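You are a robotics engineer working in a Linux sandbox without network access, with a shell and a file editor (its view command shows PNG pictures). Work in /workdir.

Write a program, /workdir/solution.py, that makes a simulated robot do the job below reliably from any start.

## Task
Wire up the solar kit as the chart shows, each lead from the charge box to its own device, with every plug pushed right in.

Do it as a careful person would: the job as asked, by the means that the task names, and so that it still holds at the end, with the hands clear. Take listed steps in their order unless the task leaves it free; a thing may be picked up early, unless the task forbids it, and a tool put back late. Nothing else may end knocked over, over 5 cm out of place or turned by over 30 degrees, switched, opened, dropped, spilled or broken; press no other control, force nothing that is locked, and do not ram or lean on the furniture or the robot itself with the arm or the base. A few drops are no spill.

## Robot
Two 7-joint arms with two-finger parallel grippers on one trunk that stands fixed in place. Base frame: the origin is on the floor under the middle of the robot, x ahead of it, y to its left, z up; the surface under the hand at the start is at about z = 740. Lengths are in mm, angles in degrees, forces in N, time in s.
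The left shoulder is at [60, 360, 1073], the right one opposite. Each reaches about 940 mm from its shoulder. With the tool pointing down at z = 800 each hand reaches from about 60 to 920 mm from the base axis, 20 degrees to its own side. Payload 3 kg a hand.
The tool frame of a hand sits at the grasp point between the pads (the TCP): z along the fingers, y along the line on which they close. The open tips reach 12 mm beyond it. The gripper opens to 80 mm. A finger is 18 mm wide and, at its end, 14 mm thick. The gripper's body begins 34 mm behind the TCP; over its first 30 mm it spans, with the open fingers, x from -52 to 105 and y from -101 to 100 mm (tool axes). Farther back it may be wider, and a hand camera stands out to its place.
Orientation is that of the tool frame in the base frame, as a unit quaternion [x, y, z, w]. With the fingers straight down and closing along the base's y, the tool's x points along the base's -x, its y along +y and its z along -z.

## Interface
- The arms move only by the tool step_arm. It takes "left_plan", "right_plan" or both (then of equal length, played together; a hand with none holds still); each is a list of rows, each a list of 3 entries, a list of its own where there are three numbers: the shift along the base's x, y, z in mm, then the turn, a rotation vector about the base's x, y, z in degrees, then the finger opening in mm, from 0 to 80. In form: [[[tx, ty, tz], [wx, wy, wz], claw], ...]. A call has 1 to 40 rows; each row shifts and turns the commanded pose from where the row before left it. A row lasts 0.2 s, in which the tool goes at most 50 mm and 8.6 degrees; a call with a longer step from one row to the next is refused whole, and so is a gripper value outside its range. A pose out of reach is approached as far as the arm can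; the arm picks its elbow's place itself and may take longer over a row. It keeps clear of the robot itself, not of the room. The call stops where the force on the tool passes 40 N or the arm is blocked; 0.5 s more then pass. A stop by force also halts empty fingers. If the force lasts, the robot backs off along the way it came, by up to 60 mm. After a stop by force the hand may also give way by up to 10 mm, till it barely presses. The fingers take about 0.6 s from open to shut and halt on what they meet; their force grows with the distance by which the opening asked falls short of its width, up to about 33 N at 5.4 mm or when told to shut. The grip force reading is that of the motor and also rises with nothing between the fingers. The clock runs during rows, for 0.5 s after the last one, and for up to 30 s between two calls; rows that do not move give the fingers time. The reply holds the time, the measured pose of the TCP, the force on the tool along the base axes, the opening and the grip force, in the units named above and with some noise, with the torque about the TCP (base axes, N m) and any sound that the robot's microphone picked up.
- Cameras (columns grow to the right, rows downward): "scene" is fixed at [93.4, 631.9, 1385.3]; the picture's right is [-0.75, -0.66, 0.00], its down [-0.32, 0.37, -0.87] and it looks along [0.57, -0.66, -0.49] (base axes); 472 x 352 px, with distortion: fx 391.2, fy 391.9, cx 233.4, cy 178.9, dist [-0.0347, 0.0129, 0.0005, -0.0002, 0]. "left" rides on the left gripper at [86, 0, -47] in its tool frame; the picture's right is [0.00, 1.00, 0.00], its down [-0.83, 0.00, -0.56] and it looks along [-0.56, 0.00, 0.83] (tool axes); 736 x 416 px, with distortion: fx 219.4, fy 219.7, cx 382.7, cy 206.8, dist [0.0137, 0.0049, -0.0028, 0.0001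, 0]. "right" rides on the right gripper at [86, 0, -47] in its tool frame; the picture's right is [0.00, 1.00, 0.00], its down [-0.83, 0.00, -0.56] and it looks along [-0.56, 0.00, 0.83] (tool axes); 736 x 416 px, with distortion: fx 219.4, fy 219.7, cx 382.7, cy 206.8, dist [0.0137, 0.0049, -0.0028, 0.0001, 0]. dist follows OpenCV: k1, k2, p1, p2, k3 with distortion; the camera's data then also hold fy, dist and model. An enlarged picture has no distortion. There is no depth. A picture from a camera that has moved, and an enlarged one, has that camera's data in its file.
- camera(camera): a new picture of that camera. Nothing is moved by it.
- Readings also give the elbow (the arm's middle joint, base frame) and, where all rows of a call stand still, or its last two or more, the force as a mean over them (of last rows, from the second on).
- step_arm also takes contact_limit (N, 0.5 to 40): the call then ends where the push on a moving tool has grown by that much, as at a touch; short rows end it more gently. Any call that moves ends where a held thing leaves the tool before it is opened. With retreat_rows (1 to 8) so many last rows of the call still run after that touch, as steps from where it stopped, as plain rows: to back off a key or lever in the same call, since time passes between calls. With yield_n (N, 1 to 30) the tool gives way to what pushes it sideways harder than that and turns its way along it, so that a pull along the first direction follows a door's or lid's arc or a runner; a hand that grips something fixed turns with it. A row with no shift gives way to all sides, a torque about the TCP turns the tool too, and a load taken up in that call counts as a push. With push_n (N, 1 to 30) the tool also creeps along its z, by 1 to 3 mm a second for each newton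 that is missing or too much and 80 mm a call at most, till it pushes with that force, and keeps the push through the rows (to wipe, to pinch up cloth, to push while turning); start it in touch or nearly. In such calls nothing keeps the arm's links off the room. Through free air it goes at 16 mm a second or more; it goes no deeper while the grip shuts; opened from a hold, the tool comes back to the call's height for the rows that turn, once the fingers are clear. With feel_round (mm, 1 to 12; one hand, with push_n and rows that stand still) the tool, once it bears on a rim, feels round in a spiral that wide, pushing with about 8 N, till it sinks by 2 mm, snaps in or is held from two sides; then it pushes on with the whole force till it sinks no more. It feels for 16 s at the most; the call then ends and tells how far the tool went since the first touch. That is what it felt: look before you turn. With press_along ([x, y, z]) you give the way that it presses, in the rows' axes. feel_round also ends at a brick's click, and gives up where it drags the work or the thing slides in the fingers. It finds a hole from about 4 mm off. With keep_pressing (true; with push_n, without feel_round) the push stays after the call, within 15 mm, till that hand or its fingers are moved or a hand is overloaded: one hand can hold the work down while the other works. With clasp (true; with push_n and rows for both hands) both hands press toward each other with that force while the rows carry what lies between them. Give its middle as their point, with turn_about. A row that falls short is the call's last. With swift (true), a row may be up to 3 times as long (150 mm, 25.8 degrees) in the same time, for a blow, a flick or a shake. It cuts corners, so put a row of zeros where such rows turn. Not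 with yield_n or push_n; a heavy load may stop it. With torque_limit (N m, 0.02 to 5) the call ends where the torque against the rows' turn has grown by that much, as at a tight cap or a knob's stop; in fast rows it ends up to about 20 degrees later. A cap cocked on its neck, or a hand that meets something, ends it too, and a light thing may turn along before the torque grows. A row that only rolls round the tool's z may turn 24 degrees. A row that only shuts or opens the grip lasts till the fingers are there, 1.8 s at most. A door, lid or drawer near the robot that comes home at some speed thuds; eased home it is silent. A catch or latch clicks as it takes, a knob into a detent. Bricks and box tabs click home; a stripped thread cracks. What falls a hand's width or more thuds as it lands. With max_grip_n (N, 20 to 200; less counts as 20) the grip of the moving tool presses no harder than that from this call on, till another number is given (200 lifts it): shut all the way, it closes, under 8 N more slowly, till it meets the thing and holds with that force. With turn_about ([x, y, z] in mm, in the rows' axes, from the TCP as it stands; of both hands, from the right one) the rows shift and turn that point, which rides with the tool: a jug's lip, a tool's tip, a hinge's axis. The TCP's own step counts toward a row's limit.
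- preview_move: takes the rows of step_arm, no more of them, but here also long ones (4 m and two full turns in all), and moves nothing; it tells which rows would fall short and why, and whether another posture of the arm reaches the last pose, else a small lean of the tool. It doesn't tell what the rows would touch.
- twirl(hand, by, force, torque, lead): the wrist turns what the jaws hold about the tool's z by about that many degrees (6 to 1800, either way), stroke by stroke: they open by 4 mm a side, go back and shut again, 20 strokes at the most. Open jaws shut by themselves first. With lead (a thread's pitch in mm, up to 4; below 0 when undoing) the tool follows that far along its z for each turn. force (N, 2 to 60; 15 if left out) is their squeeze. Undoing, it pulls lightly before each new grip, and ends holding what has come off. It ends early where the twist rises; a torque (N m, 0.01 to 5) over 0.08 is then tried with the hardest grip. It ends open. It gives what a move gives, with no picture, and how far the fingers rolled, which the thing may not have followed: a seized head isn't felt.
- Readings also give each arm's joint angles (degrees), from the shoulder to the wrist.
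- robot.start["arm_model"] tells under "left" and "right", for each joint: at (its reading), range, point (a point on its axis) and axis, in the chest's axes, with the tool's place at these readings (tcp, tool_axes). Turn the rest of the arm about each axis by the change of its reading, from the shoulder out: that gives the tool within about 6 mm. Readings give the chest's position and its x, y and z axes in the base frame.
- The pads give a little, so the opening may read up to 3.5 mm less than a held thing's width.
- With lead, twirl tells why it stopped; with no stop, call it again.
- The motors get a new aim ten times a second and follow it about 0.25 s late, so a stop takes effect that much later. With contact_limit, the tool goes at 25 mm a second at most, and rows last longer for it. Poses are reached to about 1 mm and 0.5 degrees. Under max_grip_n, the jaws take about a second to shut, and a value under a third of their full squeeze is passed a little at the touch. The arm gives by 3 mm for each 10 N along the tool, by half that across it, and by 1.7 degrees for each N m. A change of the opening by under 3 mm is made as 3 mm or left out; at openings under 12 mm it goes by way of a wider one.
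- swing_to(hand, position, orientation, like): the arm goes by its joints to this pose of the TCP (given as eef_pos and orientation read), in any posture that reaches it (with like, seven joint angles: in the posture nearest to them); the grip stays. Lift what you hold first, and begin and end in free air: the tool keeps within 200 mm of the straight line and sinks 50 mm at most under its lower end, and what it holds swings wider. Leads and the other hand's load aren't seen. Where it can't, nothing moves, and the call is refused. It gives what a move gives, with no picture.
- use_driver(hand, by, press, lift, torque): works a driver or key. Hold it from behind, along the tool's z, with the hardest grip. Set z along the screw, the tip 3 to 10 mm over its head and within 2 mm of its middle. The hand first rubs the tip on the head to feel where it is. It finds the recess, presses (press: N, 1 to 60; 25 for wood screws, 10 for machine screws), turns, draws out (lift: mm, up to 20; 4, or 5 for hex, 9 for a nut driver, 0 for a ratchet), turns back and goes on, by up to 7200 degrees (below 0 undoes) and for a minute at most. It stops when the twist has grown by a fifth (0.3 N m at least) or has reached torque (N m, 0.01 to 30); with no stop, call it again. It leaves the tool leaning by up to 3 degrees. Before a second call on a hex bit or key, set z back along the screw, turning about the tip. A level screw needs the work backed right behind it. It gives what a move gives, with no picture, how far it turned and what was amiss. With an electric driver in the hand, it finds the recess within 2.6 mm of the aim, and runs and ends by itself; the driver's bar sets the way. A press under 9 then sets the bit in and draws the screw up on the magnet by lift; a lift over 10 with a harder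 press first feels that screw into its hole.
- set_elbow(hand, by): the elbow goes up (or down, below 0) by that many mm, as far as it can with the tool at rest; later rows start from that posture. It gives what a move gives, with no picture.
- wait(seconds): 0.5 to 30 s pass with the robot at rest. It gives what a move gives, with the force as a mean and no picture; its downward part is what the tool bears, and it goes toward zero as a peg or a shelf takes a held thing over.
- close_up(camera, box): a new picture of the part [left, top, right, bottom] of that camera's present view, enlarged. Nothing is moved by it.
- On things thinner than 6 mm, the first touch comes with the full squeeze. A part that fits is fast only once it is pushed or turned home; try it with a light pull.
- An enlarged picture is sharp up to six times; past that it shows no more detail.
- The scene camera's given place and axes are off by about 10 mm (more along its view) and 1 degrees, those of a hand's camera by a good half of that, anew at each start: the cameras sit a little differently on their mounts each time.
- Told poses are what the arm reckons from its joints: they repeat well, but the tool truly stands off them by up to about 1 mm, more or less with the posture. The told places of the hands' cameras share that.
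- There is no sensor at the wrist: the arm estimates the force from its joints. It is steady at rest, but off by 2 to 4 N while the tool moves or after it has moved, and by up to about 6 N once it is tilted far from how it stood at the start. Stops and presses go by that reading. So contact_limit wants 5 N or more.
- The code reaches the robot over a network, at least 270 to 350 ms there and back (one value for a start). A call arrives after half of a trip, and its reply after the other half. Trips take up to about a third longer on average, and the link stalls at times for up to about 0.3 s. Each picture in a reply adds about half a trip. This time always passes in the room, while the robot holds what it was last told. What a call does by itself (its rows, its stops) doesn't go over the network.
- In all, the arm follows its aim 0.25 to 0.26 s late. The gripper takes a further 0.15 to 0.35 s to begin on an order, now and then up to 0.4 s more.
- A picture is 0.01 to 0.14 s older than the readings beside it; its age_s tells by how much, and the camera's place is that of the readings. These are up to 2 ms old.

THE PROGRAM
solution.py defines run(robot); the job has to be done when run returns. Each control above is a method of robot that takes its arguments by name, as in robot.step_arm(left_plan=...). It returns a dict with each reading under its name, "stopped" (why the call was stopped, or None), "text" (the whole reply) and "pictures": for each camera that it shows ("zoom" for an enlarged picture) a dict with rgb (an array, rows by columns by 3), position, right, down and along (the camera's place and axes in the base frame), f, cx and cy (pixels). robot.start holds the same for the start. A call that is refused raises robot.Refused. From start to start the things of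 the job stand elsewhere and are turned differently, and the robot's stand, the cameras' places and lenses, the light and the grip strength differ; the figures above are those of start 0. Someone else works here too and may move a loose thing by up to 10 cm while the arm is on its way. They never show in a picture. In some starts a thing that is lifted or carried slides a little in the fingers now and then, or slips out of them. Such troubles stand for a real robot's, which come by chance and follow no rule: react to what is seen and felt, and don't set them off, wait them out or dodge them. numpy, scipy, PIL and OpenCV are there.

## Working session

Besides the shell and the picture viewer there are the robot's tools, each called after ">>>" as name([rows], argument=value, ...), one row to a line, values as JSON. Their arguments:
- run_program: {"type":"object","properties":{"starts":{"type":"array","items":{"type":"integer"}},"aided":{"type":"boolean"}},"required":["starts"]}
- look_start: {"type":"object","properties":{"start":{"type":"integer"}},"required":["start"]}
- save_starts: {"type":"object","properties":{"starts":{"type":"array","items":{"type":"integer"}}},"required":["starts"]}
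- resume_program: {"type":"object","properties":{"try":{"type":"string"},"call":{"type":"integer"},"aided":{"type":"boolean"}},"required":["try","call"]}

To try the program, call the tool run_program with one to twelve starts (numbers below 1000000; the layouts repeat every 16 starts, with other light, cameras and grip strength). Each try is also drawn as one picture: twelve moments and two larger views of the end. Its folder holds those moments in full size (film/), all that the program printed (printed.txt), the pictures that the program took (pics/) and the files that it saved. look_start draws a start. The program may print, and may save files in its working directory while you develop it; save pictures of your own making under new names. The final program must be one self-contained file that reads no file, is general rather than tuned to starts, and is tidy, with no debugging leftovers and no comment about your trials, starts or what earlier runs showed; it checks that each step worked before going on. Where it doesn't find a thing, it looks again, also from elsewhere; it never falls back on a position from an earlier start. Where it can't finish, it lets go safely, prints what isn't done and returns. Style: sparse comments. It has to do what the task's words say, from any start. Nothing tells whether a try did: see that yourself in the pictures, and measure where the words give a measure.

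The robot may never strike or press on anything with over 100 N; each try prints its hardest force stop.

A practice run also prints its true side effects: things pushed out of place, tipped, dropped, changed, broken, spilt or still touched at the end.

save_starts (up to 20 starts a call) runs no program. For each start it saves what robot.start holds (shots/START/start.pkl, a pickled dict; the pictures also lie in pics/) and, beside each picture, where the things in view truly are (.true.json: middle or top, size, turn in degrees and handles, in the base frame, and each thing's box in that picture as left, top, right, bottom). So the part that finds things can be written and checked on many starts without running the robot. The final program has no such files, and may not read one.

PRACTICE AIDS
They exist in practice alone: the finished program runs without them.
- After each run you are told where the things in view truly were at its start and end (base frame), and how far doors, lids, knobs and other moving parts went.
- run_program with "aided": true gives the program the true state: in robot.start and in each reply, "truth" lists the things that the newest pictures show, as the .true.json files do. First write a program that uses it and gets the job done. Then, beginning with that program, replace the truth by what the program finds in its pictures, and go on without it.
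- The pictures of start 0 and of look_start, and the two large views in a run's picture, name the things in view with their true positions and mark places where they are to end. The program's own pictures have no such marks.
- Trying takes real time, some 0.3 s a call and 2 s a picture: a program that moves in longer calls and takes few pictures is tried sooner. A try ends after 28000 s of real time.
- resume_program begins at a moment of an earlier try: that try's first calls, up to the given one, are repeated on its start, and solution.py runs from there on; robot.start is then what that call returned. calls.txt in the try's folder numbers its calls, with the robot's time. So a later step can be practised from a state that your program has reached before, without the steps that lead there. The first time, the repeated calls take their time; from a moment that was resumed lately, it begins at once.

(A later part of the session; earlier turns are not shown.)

```bash
cd /workdir && sed -n 961,1436p solution.py
```

```text
def carry(move, at, yaw, height):
    convey(move, *route(move.arm, at, yaw, move.tilt, height))


def carrying_height(move):
    return 62 + 0.6 * max(move.behind - 30, 0)


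def way_down(move, place):
    """The plug comes in nose first, so that its cord trails straight and does not turn it back."""
    way, floor = heading(place[2]), tip_drop(move.tilt) + 2.6
    at = np.array([*place[:2], floor if move.behind > 45 else max(move.at[2] + min(5.5 - move.plug.raised, 1.8), floor)])
    at -= way * move.behind
    return [[*(at - way * 65)[:2], carrying_height(move)], at - way * 20 + Z * 18, at + Z * 10, at]


def lay_down(move, places):
    arm = move.arm
    for place in places[:400:40]:
        stations, yaw = way_down(move, place), place[2] + move.twist
        poses = [arm.pose(p, yaw, move.tilt) for p in stations]
        if arm.reaches(*route(arm, stations[0], yaw, move.tilt, stations[0][2]), *poses):
            carry(move, stations[0], yaw, stations[0][2])
            arm.go(*poses[1:], contact_limit=TOUCH)
            arm.grip(arm.read("grip_width") + 9)
            return
    raise Trouble("no place to lay the plug down")


def way_to_lane(move):
    """Stations (x, y, z, yaw, tilt) that hoist a lead clear of the table and pay it out along a lane, free plug first."""
    arm = move.arm
    start, end = move.lane if move.twist == 180 else move.lane[::-1]
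    yaw = 0.87 * np.degrees(np.arctan2(end[1] - start[1], end[0] - start[0]))
    above = [min(move.at[0], TURNING_LINE), move.at[1], HOIST_HEIGHT]
    apex = arm.kit.local(arm.within_reach(*arm.pose(above, 0, 0))[0])
    first, last = arm.unwound(move.yaw), arm.unwound(yaw + move.twist)
    return np.array([[*above[:2], carrying_height(move), first, move.tilt], [*apex, first, 0], [*start, HOIST_HEIGHT, last, 0]]
                    + [[*at, last, move.tilt] for at in way_down(move, [*end, yaw])])


def eased(arm, start, end, rows):
    """Poses from one station to the next that gather and lose speed gently, so that a hanging lead does not swing."""
    shares = (1 - np.cos(np.linspace(0, np.pi, rows + 1)[1:, None])) / 2
    return [arm.within_reach(*arm.pose(station[:3], *station[3:])) for station in start + (end - start) * shares]


def can_be_made(move):
    poses = way_to(move)
    if move.kind == "lay out":
        stations = way_to_lane(move)
        poses += [pose for start, end in zip(stations, stations[1:]) for pose in eased(move.arm, start, end, 2)]
    return move.arm.reaches(*poses)


def lay_out(move):
    arm, stations = move.arm, way_to_lane(move)
    reach(arm, arm.pose(stations[0, :3], *stations[0, 3:]), step=14)
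    for start, end, rows in zip(stations, stations[1:], (30, 30, 38)):
        convey(move, *eased(arm, start, end, rows), step=40, spin=8)
    arm.go(*(arm.pose(station[:3], *station[3:]) for station in stations[4:]), contact_limit=TOUCH)
    arm.grip(arm.read("grip_width") + 9)


def draw_out(move, near):
    arm = move.arm
    go_down(move, 9.0)
    goal = np.array([min(near.open_ground + 14, move.at[0] - 40), move.at[1], move.at[2] - tip_drop(move.tilt) + tip_drop(15)])
    reach(arm, arm.pose(move.at - X * 12, 0, move.tilt), arm.pose(goal, 0, 15), step=5, contact_limit=TOUCH + 4)
    arm.go(arm.pose(goal + (6, 0, 12), 0, 15), step=14)


def rolled(move):
    """Whether a flat plug stands on its edge or on a corner in the fingers."""
    return move.plug.colour in FLAT and not 15.5 < move.arm.read("grip_width") < 18.5


def regrip(move, helper, tip, tilt, y):
    """The other hand feels for the metal tip, pinches it and sets the plug flat and straight for a new grip."""
    arm, yaw, point = move.arm, -90 * move.arm.side, np.array([-220.0, y, 170.0])
    place, axes = arm.kit.base(point), turn(Z, arm.kit.yaw + yaw) @ turn(Y, -31)
    new_tip = np.array([25 + move.socket.set_back, 0, -9.5]) @ tool(0, move.socket.tilt)

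    def hold(tip, tilt):
        return place - axes @ tool(0, tilt) @ tip, axes @ tool(0, tilt)

    def pinch(gap, roll=90):
        return place + axes[:, 0] * (12 + gap), axes @ tool(180, 90, -roll * helper.side)

    convey(move, *route(arm, point, yaw, 0, point[2]))
    arm.raise_elbow()
    reach(arm, hold(tip, tilt), step=18, spin=6, settle=2)
    check_grip(move)
    way, helper.opening = route(helper, point + heading(yaw) * 130, -yaw, 0, 250), 0.0
    try:
        reach(helper, *way, pinch(35), settle=2)
        if not helper.go(pinch(-18), step=2, contact_limit=TOUCH):
            raise Trouble(f"the {helper.name} hand did not find the plug's tip")
        place += axes[:, 0] * ((helper.at - arm.at - arm.axes @ tip) @ axes[:, 0] - 12)
        helper.go(pinch(3), step=5)
        for _ in range(2):
            helper.grip(40)
            reach(helper, pinch(-8), step=4, contact_limit=TOUCH + 4, settle=2)
            if helper.grip(0) < 2:
                raise Trouble(f"the {helper.name} hand did not get the plug's tip")
            arm.grip(50)
            on_edge = helper.read("grip_width") > 8
            helper.go(pinch(-8, 0 if on_edge else 90), settle=1)
            arm.go(hold(new_tip, move.socket.tilt), step=3, spin=3, settle=2)
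            arm.grip(0)
            if not on_edge:
                break
    finally:
        helper.grip(40)
        helper.go((helper.at - helper.axes[:, 2] * 40, helper.axes), way[-1])
        helper.rest()
    check_grip(move)
    if rolled(move):
        raise Trouble("the plug still does not lie flat in the fingers")
    reach(arm, arm.pose(point, yaw, 18), step=18, spin=6)
    return new_tip, move.socket.tilt


def push_rocking(arm, tip, force, lean=0):
    """Pushes while rocking the plug about its tip, after lowering its tail by lean degrees."""
    leaning = [[[0.0] * 3, [0.0, -1.0, 0.0], 0.0]] * lean
    rocking = [[(sign * shift).tolist(), (sign * twist).tolist(), 0.0] for shift, twist in ((-0.5 * Z, -Y), (0.4 * Y, Z))
               for sign in (1, 0.5, -0.5, -1, -1, -0.5, 0.5, 1)]
    arm.play(arm.still(3) + leaning + rocking, push_n=force, press_along=arm.kit.axes[:, 0].tolist(),
             turn_about=(arm.axes @ tip).tolist())


def push_home(arm, rim, tip):
    """Pushes until the plug snaps in, and then once more, as the snap comes a little before it is right in."""
    if "snap" not in arm.heard:
        arm.play(arm.still(7), push_n=24, press_along=arm.kit.axes[:, 0].tolist())
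    for lean in (0, 4, 4):
        if "snap" in arm.heard or arm.kit.local(arm.at + arm.axes @ tip)[0] < rim + 1.5:
            break
        push_rocking(arm, tip, 29, lean)
    if "snap" not in arm.heard:
        return False
    push_rocking(arm, tip, 26)
    return True


def plug_in(move, tip, tilt):
    arm, socket = move.arm, move.socket
    tilt = max(tilt, socket.tilt - 2) + (socket.colour in FLAT)
    at_rim = socket.at - tool(0, tilt) @ tip

    def pose(ahead, up=0):
        return arm.pose(at_rim + (ahead, 0, up), 0, tilt)

    reach(arm, pose(-45, 24), pose(-18), step=18, spin=4, settle=2)
    for spiral in (0, 4, 8):
        check_grip(move)
        if not arm.go(pose(-4), step=4, contact_limit=TOUCH, settle=1):
            arm.go(pose(9 if spiral == 0 else -1.5), step=1.5, contact_limit=6)
        if spiral:
            arm.play(arm.still(10), push_n=22, press_along=arm.kit.axes[:, 0].tolist(), feel_round=spiral)
        if push_home(arm, socket.at[0], tip):
            socket.filled = True
            arm.grip(move.widths[1] + 7)
            return
        arm.go((arm.kit.base(arm.place - X * 20), arm.axes), step=3, settle=1)
    reach(arm, pose(-45, 24), step=10)


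# ---- the job ----

MIDDLE = (-185, 0)
SEARCH = [MIDDLE, (-370, 0)] + [(x, y * side) for x, y in ((-185, 300), (-370, 280), (-185, 540), (-370, 540)) for side in (1, -1)]
LANES = np.array([[(-420, 60), (-340, 635)], [(-335, 60), (-265, 635)], [(-250, 60), (-190, 635)]], float)
SPARE_LANE = np.array([(-165, 60), (-135, 635)], float)


def survey_middle(place):
    return np.clip(place[:2], (-385, -540), (MIDDLE[0], 540)).astype(float)


def well_seen(scene, place, closely=False):
    return (abs(survey_middle(place) - scene.middle) < (0.4 if closely else 0.75) * scene.half).all()


class Job:
    def __init__(self, robot):
        self.robot = robot
        readings = dict(robot.start)
        self.arms = [Arm(robot, name, readings) for name in ("left", "right")]
        self.working = None
        self.sockets, self.tried, self.unsorted = [], [], []
        self.lanes, self.last_laid = {}, {}
        self.last_seen = {colour: [] for colour in CHART}
        self.moves, self.detours = Counter(), Counter()

    def other(self, arm):
        return self.arms[arm is self.arms[0]]

    def use(self, arm):
        if self.working and (self.working is not arm or arm.contorted):
            self.working.rest()
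        self.working = arm

    def first_sight_of_box(self):
        ahead = np.array([750.0, 0.0, 790.0])
        for arm in self.arms:
            middle = find_box(View(arm.lens, arm.mount_error), ahead, 0, (100, 200, 40))
            if middle is not None:
                return middle
        for y in (0, 200, -200):
            arm = self.arms[y < 0]
            self.arms[y >= 0].rest()
            arm.go(([480, y, 1020], tool(0, 5)))
            middle = find_box(arm.look(around(ahead + Y * y, (120, 320, 60))), ahead + Y * y, 0, (140, 200, 40))
            if middle is not None:
                return middle
        raise Trouble("the charge box was not found")

    def measure_kit(self):
        middle = self.first_sight_of_box()
        self.working, devices = self.arms[0], {}
        for arm in self.arms[::-1]:
            self.use(arm)
            arm.kit = calibrate(arm, middle)
            arm.raise_elbow()
            devices.update(find_devices(arm, arm.kit, 220))
        for arm in self.arms:
            if len(devices) < len(CHART):
                self.use(arm)
                devices = {**find_devices(arm, arm.kit, 270), **devices}
        for colour, y in BOX_SOCKETS.items():
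            if colour in devices:
                self.sockets += [Socket(colour, "charge box", np.array([0, y, SOCKET_HEIGHT])),
                                 Socket(colour, CHART[colour], devices[colour])]

    def empty(self, colour=None):
        return [s for s in self.sockets if not s.filled and colour in (None, s.colour)]

    def arm_for(self, colour):
        """The arm on the side of this lead's device."""
        return self.arms[int([s for s in self.sockets if s.colour == colour][-1].at[1] < 0)]

    def view_from(self, eye, points):
        """A view from this place of the camera, with the fingers just out of the way of the points."""
        arm = self.working
        arm.opening = 80.0
        camera = arm.mount_at + arm.mount_axes @ arm.mount_error[:3]
        tilt = np.degrees(np.arctan2(points[:, 0].max() - eye[0], eye[2] - 30) - np.arctan2(camera[0] - 9, 12 - camera[2]))
        R = tool(arm.kit.yaw, tilt)
        goal, R = arm.within_reach(arm.kit.base(eye) - R @ camera, R)
        stop = arm.go(*arm.between(arm.place, arm.kit.local(goal), 0, tilt), (goal, R), step=48, spin=8.4)
        if stop and "force" in stop:
            raise Trouble(f"something holds the {arm.name} hand back")
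        arm.raise_elbow()
        return arm.look(arm.kit.base(points))

    def survey(self, place):
        """The scene round a place. Away from the devices the hand can come lower and see a smaller part better."""
        middle = survey_middle(place)
        scale, side = np.interp(middle[0], (-275, MIDDLE[0]), (0.7, 1.0)), self.working.side
        half = np.array([185, 280]) * scale
        eyes = [*middle, 0] + scale * np.array([(5, 120 * side, 340), (-95, -140 * side, 330), (-215, 40 * side, 320)])
        shots = [Shot(self.view_from(eye, around([*middle, 10], [*half, 10])), self.working.kit) for eye in eyes]
        scene = Scene(shots, middle, half, {colour: len(self.empty(colour)) for colour in CHART})
        for colour, places in self.last_seen.items():
            found = [plug.at[:2] for plug in scene.plugs if plug.colour == colour]
            places[:] = found + [p for p in places if not well_seen(scene, p) and distances(p, found) > 80]
        return scene

    def check_sockets(self):
        """Looks along the row for sockets that have lost their plug."""
        lost = []
        for arm, on_box in product(sorted(self.arms, key=lambda a: a is not self.working), (True, False)):
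            row = [s for s in self.sockets if s.at[1] * arm.side > 0 and (s.owner == "charge box") == on_box]
            if any(s.filled for s in row):
                self.use(arm)
                middle = np.mean([s.at for s in row], 0)
                view = self.view_from((-130, middle[1], 260), around(middle - X * 25, (45, 150, 10)))
                lost += [s for s in row if s.filled and s.shows_empty(view, arm.kit)]
        for socket in lost:
            socket.filled = False
            self.last_seen[socket.colour].insert(0, socket.at[:2])

    def priced(self, near, moves, arms, extra):
        """The cheapest of these moves for these arms, with what hinders them added to their cost."""
        priced = []
        for move in sorted(moves, key=lambda m: m.cost):
            if move.wall_gap() < 2.5 or sum(m.cost < move.cost + extra for m in priced) > 3:
                continue
            cost = move.cost + extra + near.hindrance(move)
            cost += 2.5 * sum(kind == move.kind and np.linalg.norm(at - move.at) < 10 for kind, at in self.tried)
            for arm in arms:
                strain = arm.strain(move.at, move.yaw, move.tilt) + (arm.strain(move.socket.at - X * 25, 0) if move.socket else 0)
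                priced.append(replace(move, arm=arm, cost=cost + strain + 0.5 * (arm is not self.working)))
        return priced

    def ways_to_lay_out(self, near):
        """The leads that lie farthest from the devices go first, each to the outermost lane that is free."""
        arm = self.arm_for(near.plug.colour)
        free = LANES[sum(self.arm_for(colour) is arm for colour in self.lanes) % len(LANES)] * (1, arm.side)
        lane = self.lanes.get(near.plug.colour, free)
        holds = [replace(move, kind="lay out", lane=lane) for move in near.holds() if -10 <= move.behind <= 30]
        ways = self.priced(near, holds, [arm], 0)
        if near.plug.at[1] * arm.side < -250:
            # From the far side, the other arm can hand a lead over by way of a spare lane.
            holds = [replace(move, lane=SPARE_LANE * (1, -arm.side)) for move in holds]
            ways += self.priced(near, holds, [self.other(arm)], 2)
        return ways

    def ways_to_plug_in(self, near):
        socket = min(self.empty(near.plug.colour), key=lambda s: abs(s.at[1] - 0.7 * near.plug.at[1]))
        return self.priced(near, near.takes(socket), self.arms, 0)

    def options(self, scene, colours, ways):
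        """All moves that there are. A plug is only moved aside to make it or its neighbour easier to take."""
        options, wanted = [], [p for p in scene.plugs if p.colour in colours and well_seen(scene, p.at, p.score < 0.53)]
        for plug in scene.plugs:
            if self.moves[plug.colour] >= MOVES_PER_LEAD or not any(np.linalg.norm(plug.at - p.at) < 60 for p in wanted):
                continue
            near = Surroundings(scene, plug, self.sockets)
            detour = (3.5 if plug in wanted else 8.0) + 2 * self.detours[plug.colour]
            moves = self.priced(near, near.holds(), self.arms, detour) + (ways(near) if plug in wanted else [])
            if plug.at[0] > near.open_ground + 8:
                plugs, cords = near.in_lane()
                moves += self.priced(near, near.rakes(), self.arms, detour - 2 + 6 * len(plugs) + 2 * cords)
            later = 4 * ramp(plug.at[0], -320, -120) + 3.5 * ramp(plug.score, SURE, LIKELY)
            options += [(replace(move, cost=move.cost + later), near) for move in moves]
        return options

    def choose(self, options):
        for move, near in sorted(options, key=lambda option: option[0].cost)[:10]:
            if move.cost < 30:
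                self.use(move.arm)
                self.tried.append((move.kind, move.at))
                if can_be_made(move):
                    return move, near
        return None

    def carry_out(self, move, near):
        colour = move.plug.colour
        if move.kind == "draw out":
            draw_out(move, near)
            return
        tip = pick_up(move, near, 100 if move.socket else carrying_height(move))
        if move.kind == "lay out":
            lay_out(move)
            self.last_seen[colour] = list(move.lane)
            if move.arm is self.arm_for(colour):
                self.unsorted.remove(colour)
                self.lanes[colour], self.last_laid[move.arm] = move.lane, colour
            return
        if not (move.socket and self.connect(move, tip)):
            lay_down(move, near.resting_places(move, self.arm_for(colour)))

    def connect(self, move, tip):
        """Plugs in what is held. A plug that sits badly in the fingers, or will not go in, is gripped anew."""
        helper, tilt = self.other(move.arm), move.tilt + move.plug.sag
        for again in (False, True):
            if again or rolled(move) or tilt < move.socket.tilt - 3:
                tip, tilt = regrip(move, helper, tip, tilt, 80 * self.arm_for(move.plug.colour).side)
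            carry(move, move.socket.at, 0, 110)
            plug_in(move, tip, tilt)
            if move.socket.filled:
                return True
        return False

    def hold_down(self, arm):
        """Holds the lead that this arm laid last by its outer plug, so that one hitched to it can be drawn off."""
        colour = self.last_laid[arm]
        self.use(arm)
        scene = self.survey(self.lanes[colour][1])
        ends = [Surroundings(scene, p, self.sockets) for p in scene.plugs if p.colour == colour and abs(p.at[1]) > 450]
        choice = self.choose([(move, near) for near in ends for move in self.priced(near, near.holds(), [arm], 0)])
        if choice:
            go_down(choice[0], 5.5)
            arm.grip(0)
            check_grip(choice[0])
        else:
            arm.rest()
        self.working = self.other(arm)

    def make(self, move, near):
        colour, helper, move.arm.heard = move.plug.colour, self.other(move.arm), ""
        strayed = move.kind == "lay out" and move.lane is self.lanes.get(colour) and helper in self.last_laid
        move.guarded = strayed or any(s.filled for s in self.sockets)
        self.moves[colour] += 1
        self.detours[colour] = self.detours[colour] + 1 if move.kind in ("lay aside", "draw out") else 0
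        self.last_seen[colour] = [p for p in self.last_seen[colour] if np.linalg.norm(p - move.plug.at[:2]) > 1]
        try:
            if strayed:
                self.hold_down(helper)
            self.carry_out(move, near)
        except (Trouble, self.robot.Refused) as trouble:
            print(f"could not {move.kind} the {colour} lead this time: {trouble}")
        if not (move.socket and move.socket.filled):
            self.last_seen[colour].append(move.arm.place[:2])
        clear_hand(move.arm)
        if strayed:
            clear_hand(helper)
            helper.rest()
        if "pop" in move.arm.heard:
            self.check_sockets()

    def advance(self, colours, ways, first=()):
        """Looks for these leads, first where they were last seen, and makes the best move. Tells whether there was one."""
        scenes, colours = [], [colour for colour in colours if self.moves[colour] < MOVES_PER_LEAD]
        while colours:
            known = sorted((p for colour in colours for p in self.last_seen[colour]), key=lambda p: -abs(p[1]))
            place = next((p for p in [*first, *known, *SEARCH] if not any(well_seen(s, p, True) for s in scenes)), None)
            if place is None:
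                break
            if abs(place[1]) > 150:
                self.use(self.arms[int(place[1] < 0)])
            else:
                self.use(self.arm_for(colours[0]) if len(colours) == 1 else self.working)
            scenes.append(self.survey(place))
            choice = self.choose(self.options(scenes[-1], colours, ways))
            if choice:
                self.make(*choice)
                return True
        return False

    def out_of_lane(self):
        """A lead that lies along its lane shows just one plug, at the lane's inner end, and no cord on the far side."""
        scene = self.survey((LANES[:, 0, 0].mean(), 0))
        plugs = [plug for plug in scene.plugs if plug.score > 0.5]
        return [colour for colour, lane in self.lanes.items()
                if [np.linalg.norm(p.at[:2] - lane[0]) < 100 for p in plugs if p.colour == colour] != [True]
                or np.sum(scene.cords[colour][:, 1] * lane[0, 1] < 0) > 80]

    def lay_out_leads(self):
        """Clears the ground before the sockets, so that no wired lead will come to lie on a loose one."""
        self.unsorted = [colour for colour in CHART if self.empty(colour)]
        for _ in range(6):
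            while self.advance(self.unsorted, self.ways_to_lay_out, [MIDDLE]):
                pass
            self.unsorted = self.out_of_lane()
            if not self.unsorted:
                break

    def wire_up(self):
        """The leads that lie nearest to the devices go first."""
        self.moves, self.detours = Counter(), Counter()
        for _ in range(3):
            order = [colour for colour in CHART if colour not in self.lanes] + list(self.lanes)[::-1]
            while waiting := [colour for colour in order if self.empty(colour)]:
                if not self.advance(waiting[:1], self.ways_to_plug_in):
                    order.remove(waiting[0])
            self.check_sockets()
            if not self.empty():
                break

    def withdraw(self):
        if self.working:
            clear_hand(self.working)
            self.working.rest()


def run(robot):
    job = Job(robot)
    try:
        job.measure_kit()
        job.lay_out_leads()
        job.wire_up()
    except (Trouble, robot.Refused) as trouble:
        print(f"stopped: {trouble}")
    try:
        job.withdraw()
    except (Trouble, robot.Refused) as trouble:
        print(f"the hands may not be clear: {trouble}")
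    undone = [f"{colour} lead to the {owner}" for colour in CHART for owner in ("charge box", CHART[colour])
              if not any(s.filled and (s.colour, s.owner) == (colour, owner) for s in job.sockets)]
    print("not done: " + ", ".join(undone) if undone else "all six leads are plugged in")
```

>>> run_program(starts=[332,333,334,335,348,349,350,351,500003,777777,123466,999992])

```text
start 332: the program ran to its end; ended at 1604 s after 565 calls; force stops 0; side effects: none; picture: runs/042_start332/film.png
truly, at the start (base frame, mm): yellow lead middle [590.0, -316.0, 745.0]; yellow plug middle [496.0, -193.0, 747.0], turned 24.0 degrees; yellow plug middle [526.0, -174.0, 747.0], turned 32.0 degrees; red lead middle [699.0, 202.0, 742.0]; red plug middle [679.0, 53.0, 747.0], turned 167.0 degrees; red plug middle [713.0, 45.0, 747.0], turned 167.0 degrees; white lead middle [653.0, -300.0, 743.0]; white plug middle [694.0, -150.0, 747.0], turned -22.0 degrees; white plug middle [726.0, -162.0, 747.0], turned -22.0 degrees; green lead middle [509.0, 69.0, 743.0]; green plug middle [506.0, -87.0, 747.0], turned -175.0 degrees; green plug middle [540.0, -84.0, 747.0], turned -175.0 degrees; black lead middle [636.0, 130.0, 742.0]; black plug middle [644.0, -19.0, 746.0], turned 176.0 degrees; black plug middle [678.0, -21.0, 746.0], turned 176.0 degrees; blue lead middle [541.0, -238.0, 742.0]
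truly, at the end (base frame, mm): yellow lead middle [637.0, 154.0, 758.0]; yellow plug middle [755.0, 330.0, 792.0], turned -90.0 degrees; yellow plug middle [755.0, -20.0, 792.0], turned -90.0 degrees; red lead middle [616.0, 105.0, 757.0]; red plug middle [755.0, 20.0, 792.0], turned -90.0 degrees; red plug middle [755.0, 225.0, 792.0], turned -90.0 degrees; white lead middle [617.0, 54.0, 758.0]; white plug middle [755.0, 120.0, 792.0], turned -90.0 degrees; white plug middle [755.0, -60.0, 792.0], turned -90.0 degrees; green lead middle [610.0, -197.0, 759.0]; green plug middle [755.0, -275.0, 792.0], turned -90.0 degrees; green plug middle [755.0, -100.0, 792.0], turned -90.0 degrees; black lead middle [634.0, -315.0, 758.0]; black plug middle [754.0, -180.0, 792.0], turned -90.0 degrees; black plug middle [754.0, -385.0, 792.0], turned -90.0 degrees; blue lead middle [641.0, -322.0, 757.0]
all six leads are plugged in

start 333: the program ran to its end; ended at 1127 s after 426 calls; force stops 0; side effects: none; picture: runs/042_start333/film.png
truly, at the start (base frame, mm): yellow lead middle [512.0, -400.0, 743.0]; yellow plug middle [542.0, -247.0, 747.0], turned -18.0 degrees; yellow plug middle [575.0, -257.0, 747.0], turned -18.0 degrees; red lead middle [654.0, 200.0, 743.0]; red plug middle [685.0, 47.0, 747.0], turned -162.0 degrees; red plug middle [718.0, 58.0, 747.0], turned -162.0 degrees; white lead middle [663.0, -211.0, 743.0]; white plug middle [683.0, -57.0, 747.0], turned -14.0 degrees; white plug middle [716.0, -65.0, 747.0], turned -14.0 degrees; green lead middle [504.0, 128.0, 743.0]; green plug middle [509.0, -28.0, 747.0], turned -172.0 degrees; green plug middle [543.0, -23.0, 747.0], turned -172.0 degrees; black lead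 middle [598.0, 125.0, 742.0]; black plug middle [579.0, -30.0, 746.0], turned 179.0 degrees; black plug middle [613.0, -30.0, 746.0], turned 179.0 degrees; blue lead middle [601.0, -269.0, 743.0]
truly, at the end (base frame, mm): yellow lead middle [634.0, 155.0, 766.0]; yellow plug middle [755.0, 330.0, 792.0], turned -90.0 degrees; yellow plug middle [755.0, -20.0, 792.0], turned -90.0 degrees; red lead middle [615.0, 134.0, 765.0]; red plug middle [755.0, 20.0, 792.0], turned 73.0 degrees; red plug middle [755.0, 225.0, 792.0], turned -90.0 degrees; white lead middle [620.0, 16.0, 766.0]; white plug middle [755.0, -60.0, 792.0], turned -120.0 degrees; white plug middle [754.0, 120.0, 791.0], turned -90.0 degrees; green lead middle [610.0, -200.0, 759.0]; green plug middle [755.0, -275.0, 792.0], turned -90.0 degrees; green plug middle [755.0, -100.0, 792.0], turned -90.0 degrees; black lead middle [614.0, -292.0, 754.0]; black plug middle [754.0, -385.0, 792.0], turned -90.0 degrees; black plug middle [754.0, -180.0, 791.0], turned -90.0 degrees; blue lead middle [639.0, -328.0, 763.0]
all six leads are plugged in

start 334: the program ran to its end; ended at 1504 s after 588 calls; force stops 0; side effects: none; picture: runs/042_start334/film.png
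truly, at the start (base frame, mm): yellow lead middle [578.0, -358.0, 743.0]; yellow plug middle [514.0, -215.0, 747.0], turned 17.0 degrees; yellow plug middle [546.0, -206.0, 747.0], turned 17.0 degrees; red lead middle [730.0, 123.0, 744.0]; red plug middle [698.0, -25.0, 747.0], turned 166.0 degrees; red plug middle [731.0, -34.0, 747.0], turned 166.0 degrees; white lead middle [692.0, -341.0, 743.0]; white plug middle [675.0, -186.0, 747.0], turned 0.0 degrees; white plug middle [709.0, -186.0, 747.0], turned 0.0 degrees; green lead middle [521.0, 26.0, 743.0]; green plug middle [532.0, -129.0, 747.0], turned -170.0 degrees; green plug middle [566.0, -123.0, 747.0], turned -170.0 degrees; black lead middle [682.0, 100.0, 742.0]; black plug middle [610.0, -38.0, 746.0], turned 158.0 degrees; black plug middle [641.0, -50.0, 746.0], turned 158.0 degrees; blue lead middle [542.0, -387.0, 743.0]
truly, at the end (base frame, mm): yellow lead middle [635.0, 104.0, 763.0]; yellow plug middle [755.0, 280.0, 792.0], turned -90.0 degrees; yellow plug middle [755.0, -70.0, 792.0], turned -90.0 degrees; red lead middle [612.0, 68.0, 758.0]; red plug middle [755.0, -30.0, 792.0], turned -90.0 degrees; red plug middle [755.0, 175.0, 792.0], turned -90.0 degrees; white lead middle [620.0, -26.0, 769.0]; white plug middle [755.0, -110.0, 792.0], turned -133.0 degrees; white plug middle [754.0, 70.0, 792.0], turned -90.0 degrees; green lead middle [610.0, -250.0, 760.0]; green plug middle [755.0, -325.0, 792.0], turned -90.0 degrees; green plug middle [755.0, -150.0, 792.0], turned -90.0 degrees; black lead middle [612.0, -332.0, 757.0]; black plug middle [754.0, -435.0, 792.0], turned -90.0 degrees; black plug middle [754.0, -230.0, 792.0], turned -90.0 degrees; blue lead middle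 [637.0, -373.0, 766.0]
all six leads are plugged in

start 335: the program ran to its end; ended at 1275 s after 491 calls; force stops 0; side effects: none; picture: runs/042_start335/film.png
truly, at the start (base frame, mm): yellow lead middle [600.0, -296.0, 743.0]; yellow plug middle [505.0, -173.0, 747.0], turned 31.0 degrees; yellow plug middle [534.0, -155.0, 747.0], turned 31.0 degrees; red lead middle [705.0, 229.0, 743.0]; red plug middle [704.0, 74.0, 747.0], turned -174.0 degrees; red plug middle [737.0, 77.0, 747.0], turned -174.0 degrees; white lead middle [698.0, -199.0, 742.0]; white plug middle [673.0, -49.0, 747.0], turned 1.0 degrees; white plug middle [707.0, -49.0, 747.0], turned 1.0 degrees; green lead middle [514.0, 208.0, 743.0]; green plug middle [545.0, 56.0, 747.0], turned -162.0 degrees; green plug middle [577.0, 66.0, 747.0], turned -162.0 degrees; black lead middle [652.0, 4.0, 745.0]; black plug middle [682.0, -120.0, 746.0], turned 158.0 degrees; black plug middle [713.0, -133.0, 746.0], turned 158.0 degrees; blue lead middle [507.0, -184.0, 744.0]
truly, at the end (base frame, mm): yellow lead middle [636.0, 158.0, 760.0]; yellow plug middle [755.0, 330.0, 792.0], turned -90.0 degrees; yellow plug middle [755.0, -20.0, 792.0], turned -90.0 degrees; red lead middle [613.0, 125.0, 758.0]; red plug middle [755.0, 20.0, 792.0], turned -90.0 degrees; red plug middle [755.0, 225.0, 792.0], turned -90.0 degrees; white lead middle [614.0, 36.0, 757.0]; white plug middle [755.0, 120.0, 792.0], turned -90.0 degrees; white plug middle [755.0, -60.0, 792.0], turned -90.0 degrees; green lead middle [610.0, -198.0, 758.0]; green plug middle [755.0, -275.0, 792.0], turned -90.0 degrees; green plug middle [755.0, -100.0, 792.0], turned -90.0 degrees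; black lead middle [648.0, -333.0, 759.0]; black plug middle [754.0, -180.0, 791.0], turned -90.0 degrees; black plug middle [754.0, -385.0, 792.0], turned -90.0 degrees; blue lead middle [640.0, -326.0, 759.0]
all six leads are plugged in

start 348: the program ran to its end; ended at 1487 s after 540 calls; force stops 0; side effects: none; picture: runs/042_start348/film.png
truly, at the start (base frame, mm): yellow lead middle [590.0, -316.0, 745.0]; yellow plug middle [496.0, -193.0, 747.0], turned 24.0 degrees; yellow plug middle [526.0, -174.0, 747.0], turned 32.0 degrees; red lead middle [699.0, 202.0, 742.0]; red plug middle [679.0, 53.0, 747.0], turned 167.0 degrees; red plug middle [713.0, 45.0, 747.0], turned 167.0 degrees; white lead middle [653.0, -300.0, 743.0]; white plug middle [694.0, -150.0, 747.0], turned -22.0 degrees; white plug middle [726.0, -162.0, 747.0], turned -22.0 degrees; green lead middle [509.0, 69.0, 743.0]; green plug middle [506.0, -87.0, 747.0], turned -175.0 degrees; green plug middle [540.0, -84.0, 747.0], turned -175.0 degrees; black lead middle [636.0, 130.0, 742.0]; black plug middle [644.0, -19.0, 746.0], turned 176.0 degrees; black plug middle [678.0, -21.0, 746.0], turned 176.0 degrees; blue lead middle [541.0, -238.0, 742.0]
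truly, at the end (base frame, mm): yellow lead middle [637.0, 154.0, 758.0]; yellow plug middle [755.0, 330.0, 792.0], turned -90.0 degrees; yellow plug middle [755.0, -20.0, 792.0], turned -90.0 degrees; red lead middle [613.0, 115.0, 757.0]; red plug middle [755.0, 20.0, 792.0], turned -90.0 degrees; red plug middle [755.0, 225.0, 792.0], turned -90.0 degrees; white lead middle [614.0, 46.0, 757.0]; white plug middle [755.0, 120.0, 792.0], turned -90.0 degrees; white plug middle [755.0, -60.0, 792.0], turned -90.0 degrees; green lead middle [611.0, -202.0, 759.0]; green plug middle [755.0, -275.0, 792.0], turned -90.0 degrees; green plug middle [755.0, -100.0, 792.0], turned -90.0 degrees; black lead middle [616.0, -308.0, 758.0]; black plug middle [754.0, -385.0, 792.0], turned -90.0 degrees; black plug middle [754.0, -180.0, 792.0], turned -90.0 degrees; blue lead middle [641.0, -321.0, 758.0]
all six leads are plugged in

start 349: the program ran to its end; ended at 1255 s after 461 calls; force stops 1, the hardest at 40 N; side effects: none; picture: runs/042_start349/film.png
truly, at the start (base frame, mm): yellow lead middle [512.0, -400.0, 743.0]; yellow plug middle [542.0, -247.0, 747.0], turned -18.0 degrees; yellow plug middle [575.0, -257.0, 747.0], turned -18.0 degrees; red lead middle [654.0, 200.0, 743.0]; red plug middle [685.0, 47.0, 747.0], turned -162.0 degrees; red plug middle [718.0, 58.0, 747.0], turned -162.0 degrees; white lead middle [663.0, -211.0, 743.0]; white plug middle [683.0, -57.0, 747.0], turned -14.0 degrees; white plug middle [716.0, -65.0, 747.0], turned -14.0 degrees; green lead middle [504.0, 128.0, 743.0]; green plug middle [509.0, -28.0, 747.0], turned -172.0 degrees; green plug middle [543.0, -23.0, 747.0], turned -172.0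 degrees; black lead middle [598.0, 125.0, 742.0]; black plug middle [579.0, -30.0, 746.0], turned 180.0 degrees; black plug middle [613.0, -30.0, 746.0], turned 180.0 degrees; blue lead middle [601.0, -269.0, 743.0]
truly, at the end (base frame, mm): yellow lead middle [634.0, 154.0, 766.0]; yellow plug middle [755.0, 330.0, 792.0], turned -90.0 degrees; yellow plug middle [755.0, -20.0, 792.0], turned -90.0 degrees; red lead middle [615.0, 131.0, 766.0]; red plug middle [754.0, 20.0, 791.0], turned 50.0 degrees; red plug middle [755.0, 225.0, 792.0], turned -90.0 degrees; white lead middle [618.0, 18.0, 768.0]; white plug middle [755.0, -60.0, 792.0], turned -98.0 degrees; white plug middle [755.0, 120.0, 792.0], turned -90.0 degrees; green lead middle [610.0, -200.0, 759.0]; green plug middle [755.0, -275.0, 792.0], turned -90.0 degrees; green plug middle [755.0, -100.0, 792.0], turned -90.0 degrees; black lead middle [613.0, -289.0, 756.0]; black plug middle [754.0, -385.0, 791.0], turned -90.0 degrees; black plug middle [754.0, -180.0, 791.0], turned -90.0 degrees; blue lead middle [660.0, -336.0, 756.0]
could not lay out the white lead this time: the white plug is not in the fingers as it should be
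all six leads are plugged in

start 350: the program ran to its end; ended at 1533 s after 546 calls; force stops 0; side effects: none; picture: runs/042_start350/film.png
truly, at the start (base frame, mm): yellow lead middle [578.0, -358.0, 743.0]; yellow plug middle [514.0, -215.0, 747.0], turned 17.0 degrees; yellow plug middle [546.0, -206.0, 747.0], turned 17.0 degrees; red lead middle [730.0, 123.0, 744.0]; red plug middle [698.0, -25.0, 747.0], turned 166.0 degrees; red plug middle [731.0, -34.0, 747.0], turned 166.0 degrees; white lead middle [692.0, -341.0, 743.0]; white plug middle [675.0, -186.0, 747.0], turned 0.0 degrees; white plug middle [709.0, -186.0, 747.0], turned 0.0 degrees; green lead middle [521.0, 26.0, 743.0]; green plug middle [532.0, -129.0, 747.0], turned -170.0 degrees; green plug middle [566.0, -123.0, 747.0], turned -170.0 degrees; black lead middle [682.0, 100.0, 742.0]; black plug middle [610.0, -38.0, 746.0], turned 158.0 degrees; black plug middle [641.0, -50.0, 746.0], turned 158.0 degrees; blue lead middle [542.0, -387.0, 743.0]
truly, at the end (base frame, mm): yellow lead middle [635.0, 103.0, 764.0]; yellow plug middle [755.0, 280.0, 792.0], turned -90.0 degrees; yellow plug middle [755.0, -70.0, 792.0], turned -90.0 degrees; red lead middle [612.0, 62.0, 759.0]; red plug middle [755.0, -30.0, 792.0], turned -90.0 degrees; red plug middle [755.0, 175.0, 792.0], turned -90.0 degrees; white lead middle [617.0, -33.0, 768.0]; white plug middle [755.0, -110.0, 792.0], turned -115.0 degrees; white plug middle [755.0, 70.0, 792.0], turned -90.0 degrees; green lead middle [610.0, -249.0, 759.0]; green plug middle [755.0, -325.0, 792.0], turned -90.0 degrees; green plug middle [755.0, -150.0, 792.0], turned -90.0 degrees; black lead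 middle [614.0, -340.0, 754.0]; black plug middle [753.0, -435.0, 792.0], turned -89.0 degrees; black plug middle [754.0, -230.0, 791.0], turned -89.0 degrees; blue lead middle [656.0, -376.0, 756.0]
could not lay out the blue lead this time: the right hand was held up on its way
all six leads are plugged in

start 351: the program ran to its end; ended at 1241 s after 473 calls; force stops 0; side effects: none; picture: runs/042_start351/film.png
truly, at the start (base frame, mm): yellow lead middle [600.0, -296.0, 743.0]; yellow plug middle [505.0, -173.0, 747.0], turned 31.0 degrees; yellow plug middle [534.0, -155.0, 747.0], turned 31.0 degrees; red lead middle [705.0, 229.0, 743.0]; red plug middle [704.0, 74.0, 747.0], turned -174.0 degrees; red plug middle [737.0, 77.0, 747.0], turned -174.0 degrees; white lead middle [698.0, -199.0, 742.0]; white plug middle [673.0, -49.0, 747.0], turned 1.0 degrees; white plug middle [707.0, -49.0, 747.0], turned 1.0 degrees; green lead middle [514.0, 208.0, 743.0]; green plug middle [545.0, 56.0, 747.0], turned -162.0 degrees; green plug middle [577.0, 66.0, 747.0], turned -162.0 degrees; black lead middle [652.0, 4.0, 745.0]; black plug middle [682.0, -120.0, 746.0], turned 158.0 degrees; black plug middle [713.0, -133.0, 746.0], turned 158.0 degrees; blue lead middle [507.0, -184.0, 744.0]
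truly, at the end (base frame, mm): yellow lead middle [636.0, 158.0, 760.0]; yellow plug middle [755.0, 330.0, 792.0], turned -90.0 degrees; yellow plug middle [755.0, -20.0, 792.0], turned -90.0 degrees; red lead middle [613.0, 125.0, 758.0]; red plug middle [755.0, 20.0, 792.0], turned -90.0 degrees; red plug middle [755.0, 225.0, 792.0], turned -90.0 degrees; white lead middle [614.0, 36.0, 757.0]; white plug middle [754.0, 120.0, 791.0], turned -90.0 degrees; white plug middle [755.0, -60.0, 792.0], turned -90.0 degrees; green lead middle [610.0, -200.0, 758.0]; green plug middle [755.0, -275.0, 792.0], turned -90.0 degrees; green plug middle [755.0, -100.0, 792.0], turned -90.0 degrees; black lead middle [641.0, -338.0, 759.0]; black plug middle [754.0, -385.0, 791.0], turned -90.0 degrees; black plug middle [754.0, -180.0, 791.0], turned -90.0 degrees; blue lead middle [637.0, -323.0, 760.0]
could not lay aside the black lead this time: the fingers did not get the black plug as they should
all six leads are plugged in

start 500003: the program ran to its end; ended at 1252 s after 474 calls; force stops 0; side effects: none; picture: runs/042_start500003/film.png
truly, at the start (base frame, mm): yellow lead middle [385.0, -255.0, 743.0]; yellow plug middle [447.0, -112.0, 747.0], turned -30.0 degrees; yellow plug middle [476.0, -129.0, 747.0], turned -30.0 degrees; red lead middle [653.0, 233.0, 742.0]; red plug middle [649.0, 82.0, 747.0], turned 173.0 degrees; red plug middle [682.0, 78.0, 747.0], turned 173.0 degrees; white lead middle [681.0, -181.0, 742.0]; white plug middle [648.0, -33.0, 747.0], turned 13.0 degrees; white plug middle [681.0, -25.0, 747.0], turned 13.0 degrees; green lead middle [505.0, 109.0, 743.0]; green plug middle [465.0, -42.0,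 747.0], turned 172.0 degrees; green plug middle [499.0, -47.0, 747.0], turned 172.0 degrees; black lead middle [573.0, 270.0, 742.0]; black plug middle [541.0, 117.0, 746.0], turned 175.0 degrees; black plug middle [575.0, 114.0, 746.0], turned 175.0 degrees; blue lead middle [616.0, -279.0, 742.0]
truly, at the end (base frame, mm): yellow lead middle [595.0, 210.0, 759.0]; yellow plug middle [705.0, 30.0, 792.0], turned -90.0 degrees; yellow plug middle [705.0, 380.0, 792.0], turned -90.0 degrees; red lead middle [565.0, 163.0, 756.0]; red plug middle [705.0, 70.0, 792.0], turned -90.0 degrees; red plug middle [705.0, 275.0, 792.0], turned -90.0 degrees; white lead middle [563.0, 99.0, 757.0]; white plug middle [705.0, 170.0, 792.0], turned -90.0 degrees; white plug middle [705.0, -10.0, 792.0], turned -90.0 degrees; green lead middle [560.0, -149.0, 759.0]; green plug middle [704.0, -225.0, 792.0], turned -90.0 degrees; green plug middle [705.0, -50.0, 792.0], turned -90.0 degrees; black lead middle [564.0, -240.0, 755.0]; black plug middle [704.0, -335.0, 792.0], turned -90.0 degrees; black plug middle [704.0, -130.0, 792.0], turned -90.0 degrees; blue lead middle [588.0, -272.0, 762.0]
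all six leads are plugged in

start 777777: the program ran to its end; ended at 1657 s after 579 calls; force stops 1, the hardest at 43 N; side effects: none; picture: runs/042_start777777/film.png
truly, at the start (base frame, mm): yellow lead middle [589.0, -284.0, 743.0]; yellow plug middle [531.0, -139.0, 747.0], turned 16.0 degrees; yellow plug middle [564.0, -130.0, 747.0], turned 16.0 degrees; red lead middle [705.0, 302.0, 743.0]; red plug middle [705.0, 146.0, 747.0], turned -174.0 degrees; red plug middle [739.0, 150.0, 747.0], turned -173.0 degrees; white lead middle [687.0, -254.0, 744.0]; white plug middle [702.0, -99.0, 747.0], turned -12.0 degrees; white plug middle [736.0, -106.0, 747.0], turned -8.0 degrees; green lead middle [608.0, 166.0, 743.0]; green plug middle [501.0, 51.0, 747.0], turned 146.0 degrees; green plug middle [529.0, 32.0, 747.0], turned 144.0 degrees; black lead middle [572.0, 186.0, 744.0]; black plug middle [634.0, 43.0, 746.0], turned -151.0 degrees; black plug middle [665.0, 63.0, 746.0], turned -158.0 degrees; blue lead middle [714.0, -174.0, 742.0]
truly, at the end (base frame, mm): yellow lead middle [636.0, 258.0, 760.0]; yellow plug middle [755.0, 430.0, 792.0], turned -90.0 degrees; yellow plug middle [755.0, 80.0, 792.0], turned -90.0 degrees; red lead middle [617.0, 215.0, 756.0]; red plug middle [755.0, 120.0, 792.0], turned -90.0 degrees; red plug middle [755.0, 325.0, 792.0], turned -90.0 degrees; white lead middle [634.0, 151.0, 759.0]; white plug middle [755.0, 40.0, 792.0], turned -90.0 degrees; white plug middle [755.0, 220.0, 792.0], turned -90.0 degrees; green lead middle [674.0, -70.0, 776.0]; green plug middle [755.0, 0.0, 792.0], turned 84.0 degrees; green plug middle [755.0, -175.0, 792.0], turned -90.0 degrees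; black lead middle [647.0, -245.0, 770.0]; black plug middle [754.0, -80.0, 792.0], turned -89.0 degrees; black plug middle [754.0, -285.0, 791.0], turned -90.0 degrees; blue lead middle [642.0, -224.0, 757.0]
could not plug in the black lead this time: the left hand did not find the plug's tip
all six leads are plugged in

start 123466: the program ran to its end; ended at 1251 s after 478 calls; force stops 0; side effects: none; picture: runs/042_start123466/film.png
truly, at the start (base frame, mm): yellow lead middle [556.0, -222.0, 743.0]; yellow plug middle [479.0, -86.0, 747.0], turned 23.0 degrees; yellow plug middle [511.0, -73.0, 747.0], turned 23.0 degrees; red lead middle [663.0, 280.0, 742.0]; red plug middle [654.0, 132.0, 747.0], turned 166.0 degrees; red plug middle [687.0, 124.0, 747.0], turned 166.0 degrees; white lead middle [665.0, -219.0, 743.0]; white plug middle [638.0, -66.0, 747.0], turned 3.0 degrees; white plug middle [672.0, -64.0, 747.0], turned 3.0 degrees; green lead middle [430.0, 190.0, 743.0]; green plug middle [458.0, 37.0, 747.0], turned -164.0 degrees; green plug middle [490.0, 46.0, 747.0], turned -164.0 degrees; black lead middle [560.0, 311.0, 742.0]; black plug middle [569.0, 156.0, 746.0], turned -170.0 degrees; black plug middle [603.0, 161.0, 746.0], turned -170.0 degrees; blue lead middle [597.0, -98.0, 742.0]
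truly, at the end (base frame, mm): yellow lead middle [586.0, 307.0, 760.0]; yellow plug middle [705.0, 480.0, 792.0], turned -90.0 degrees; yellow plug middle [705.0, 130.0, 792.0], turned -90.0 degrees; red lead middle [565.0, 258.0, 757.0]; red plug middle [705.0, 170.0, 792.0], turned -90.0 degrees; red plug middle [705.0, 375.0, 792.0], turned -90.0 degrees; white lead middle [562.0, 189.0, 758.0]; white plug middle [704.0, 270.0, 791.0], turned -90.0 degrees; white plug middle [705.0, 90.0, 792.0], turned -89.0 degrees; green lead middle [560.0, -50.0, 759.0]; green plug middle [705.0, -125.0, 792.0], turned -90.0 degrees; green plug middle [705.0, 50.0, 792.0], turned -91.0 degrees; black lead middle [564.0, -141.0, 755.0]; black plug middle [704.0, -235.0, 792.0], turned -90.0 degrees; black plug middle [704.0, -30.0, 792.0], turned -90.0 degrees; blue lead middle [588.0, -171.0, 762.0]
all six leads are plugged in

start 999992: the program ran to its end; ended at 1346 s after 491 calls; force stops 0; side effects: none; picture: runs/042_start999992/film.png
truly, at the start (base frame, mm): yellow lead middle [571.0, -315.0, 743.0]; yellow plug middle [495.0, -180.0, 747.0], turned 23.0 degrees; yellow plug middle [526.0, -166.0, 747.0], turned 23.0 degrees; red lead middle [623.0, 208.0, 744.0]; red plug middle [640.0, 52.0, 748.0], turned -171.0 degrees; red plug middle [668.0, 61.0, 747.0], turned -168.0 degrees; white lead middle [673.0, -329.0, 743.0]; white plug middle [630.0, -182.0, 747.0], turned 14.0 degrees; white plug middle [663.0, -173.0, 747.0], turned 14.0 degrees; green lead middle [542.0, 68.0, 744.0]; green plug middle [435.0, -46.0, 747.0], turned 143.0 degrees; green plug middle [463.0, -66.0, 747.0], turned 143.0 degrees; black lead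 middle [640.0, 135.0, 743.0]; black plug middle [625.0, -20.0, 746.0], turned -180.0 degrees; black plug middle [659.0, -19.0, 746.0], turned -179.0 degrees; blue lead middle [638.0, -240.0, 742.0]
truly, at the end (base frame, mm): yellow lead middle [585.0, 208.0, 762.0]; yellow plug middle [705.0, 380.0, 792.0], turned -90.0 degrees; yellow plug middle [705.0, 30.0, 792.0], turned -90.0 degrees; red lead middle [578.0, 136.0, 762.0]; red plug middle [705.0, 70.0, 792.0], turned 52.0 degrees; red plug middle [705.0, 275.0, 792.0], turned 56.0 degrees; white lead middle [562.0, 95.0, 758.0]; white plug middle [705.0, 170.0, 792.0], turned -90.0 degrees; white plug middle [705.0, -10.0, 792.0], turned -90.0 degrees; green lead middle [578.0, -166.0, 761.0]; green plug middle [705.0, -50.0, 792.0], turned -90.0 degrees; green plug middle [705.0, -225.0, 792.0], turned -90.0 degrees; black lead middle [564.0, -240.0, 757.0]; black plug middle [704.0, -130.0, 791.0], turned 90.0 degrees; black plug middle [704.0, -336.0, 792.0], turned 91.0 degrees; blue lead middle [588.0, -270.0, 762.0]
all six leads are plugged in
```

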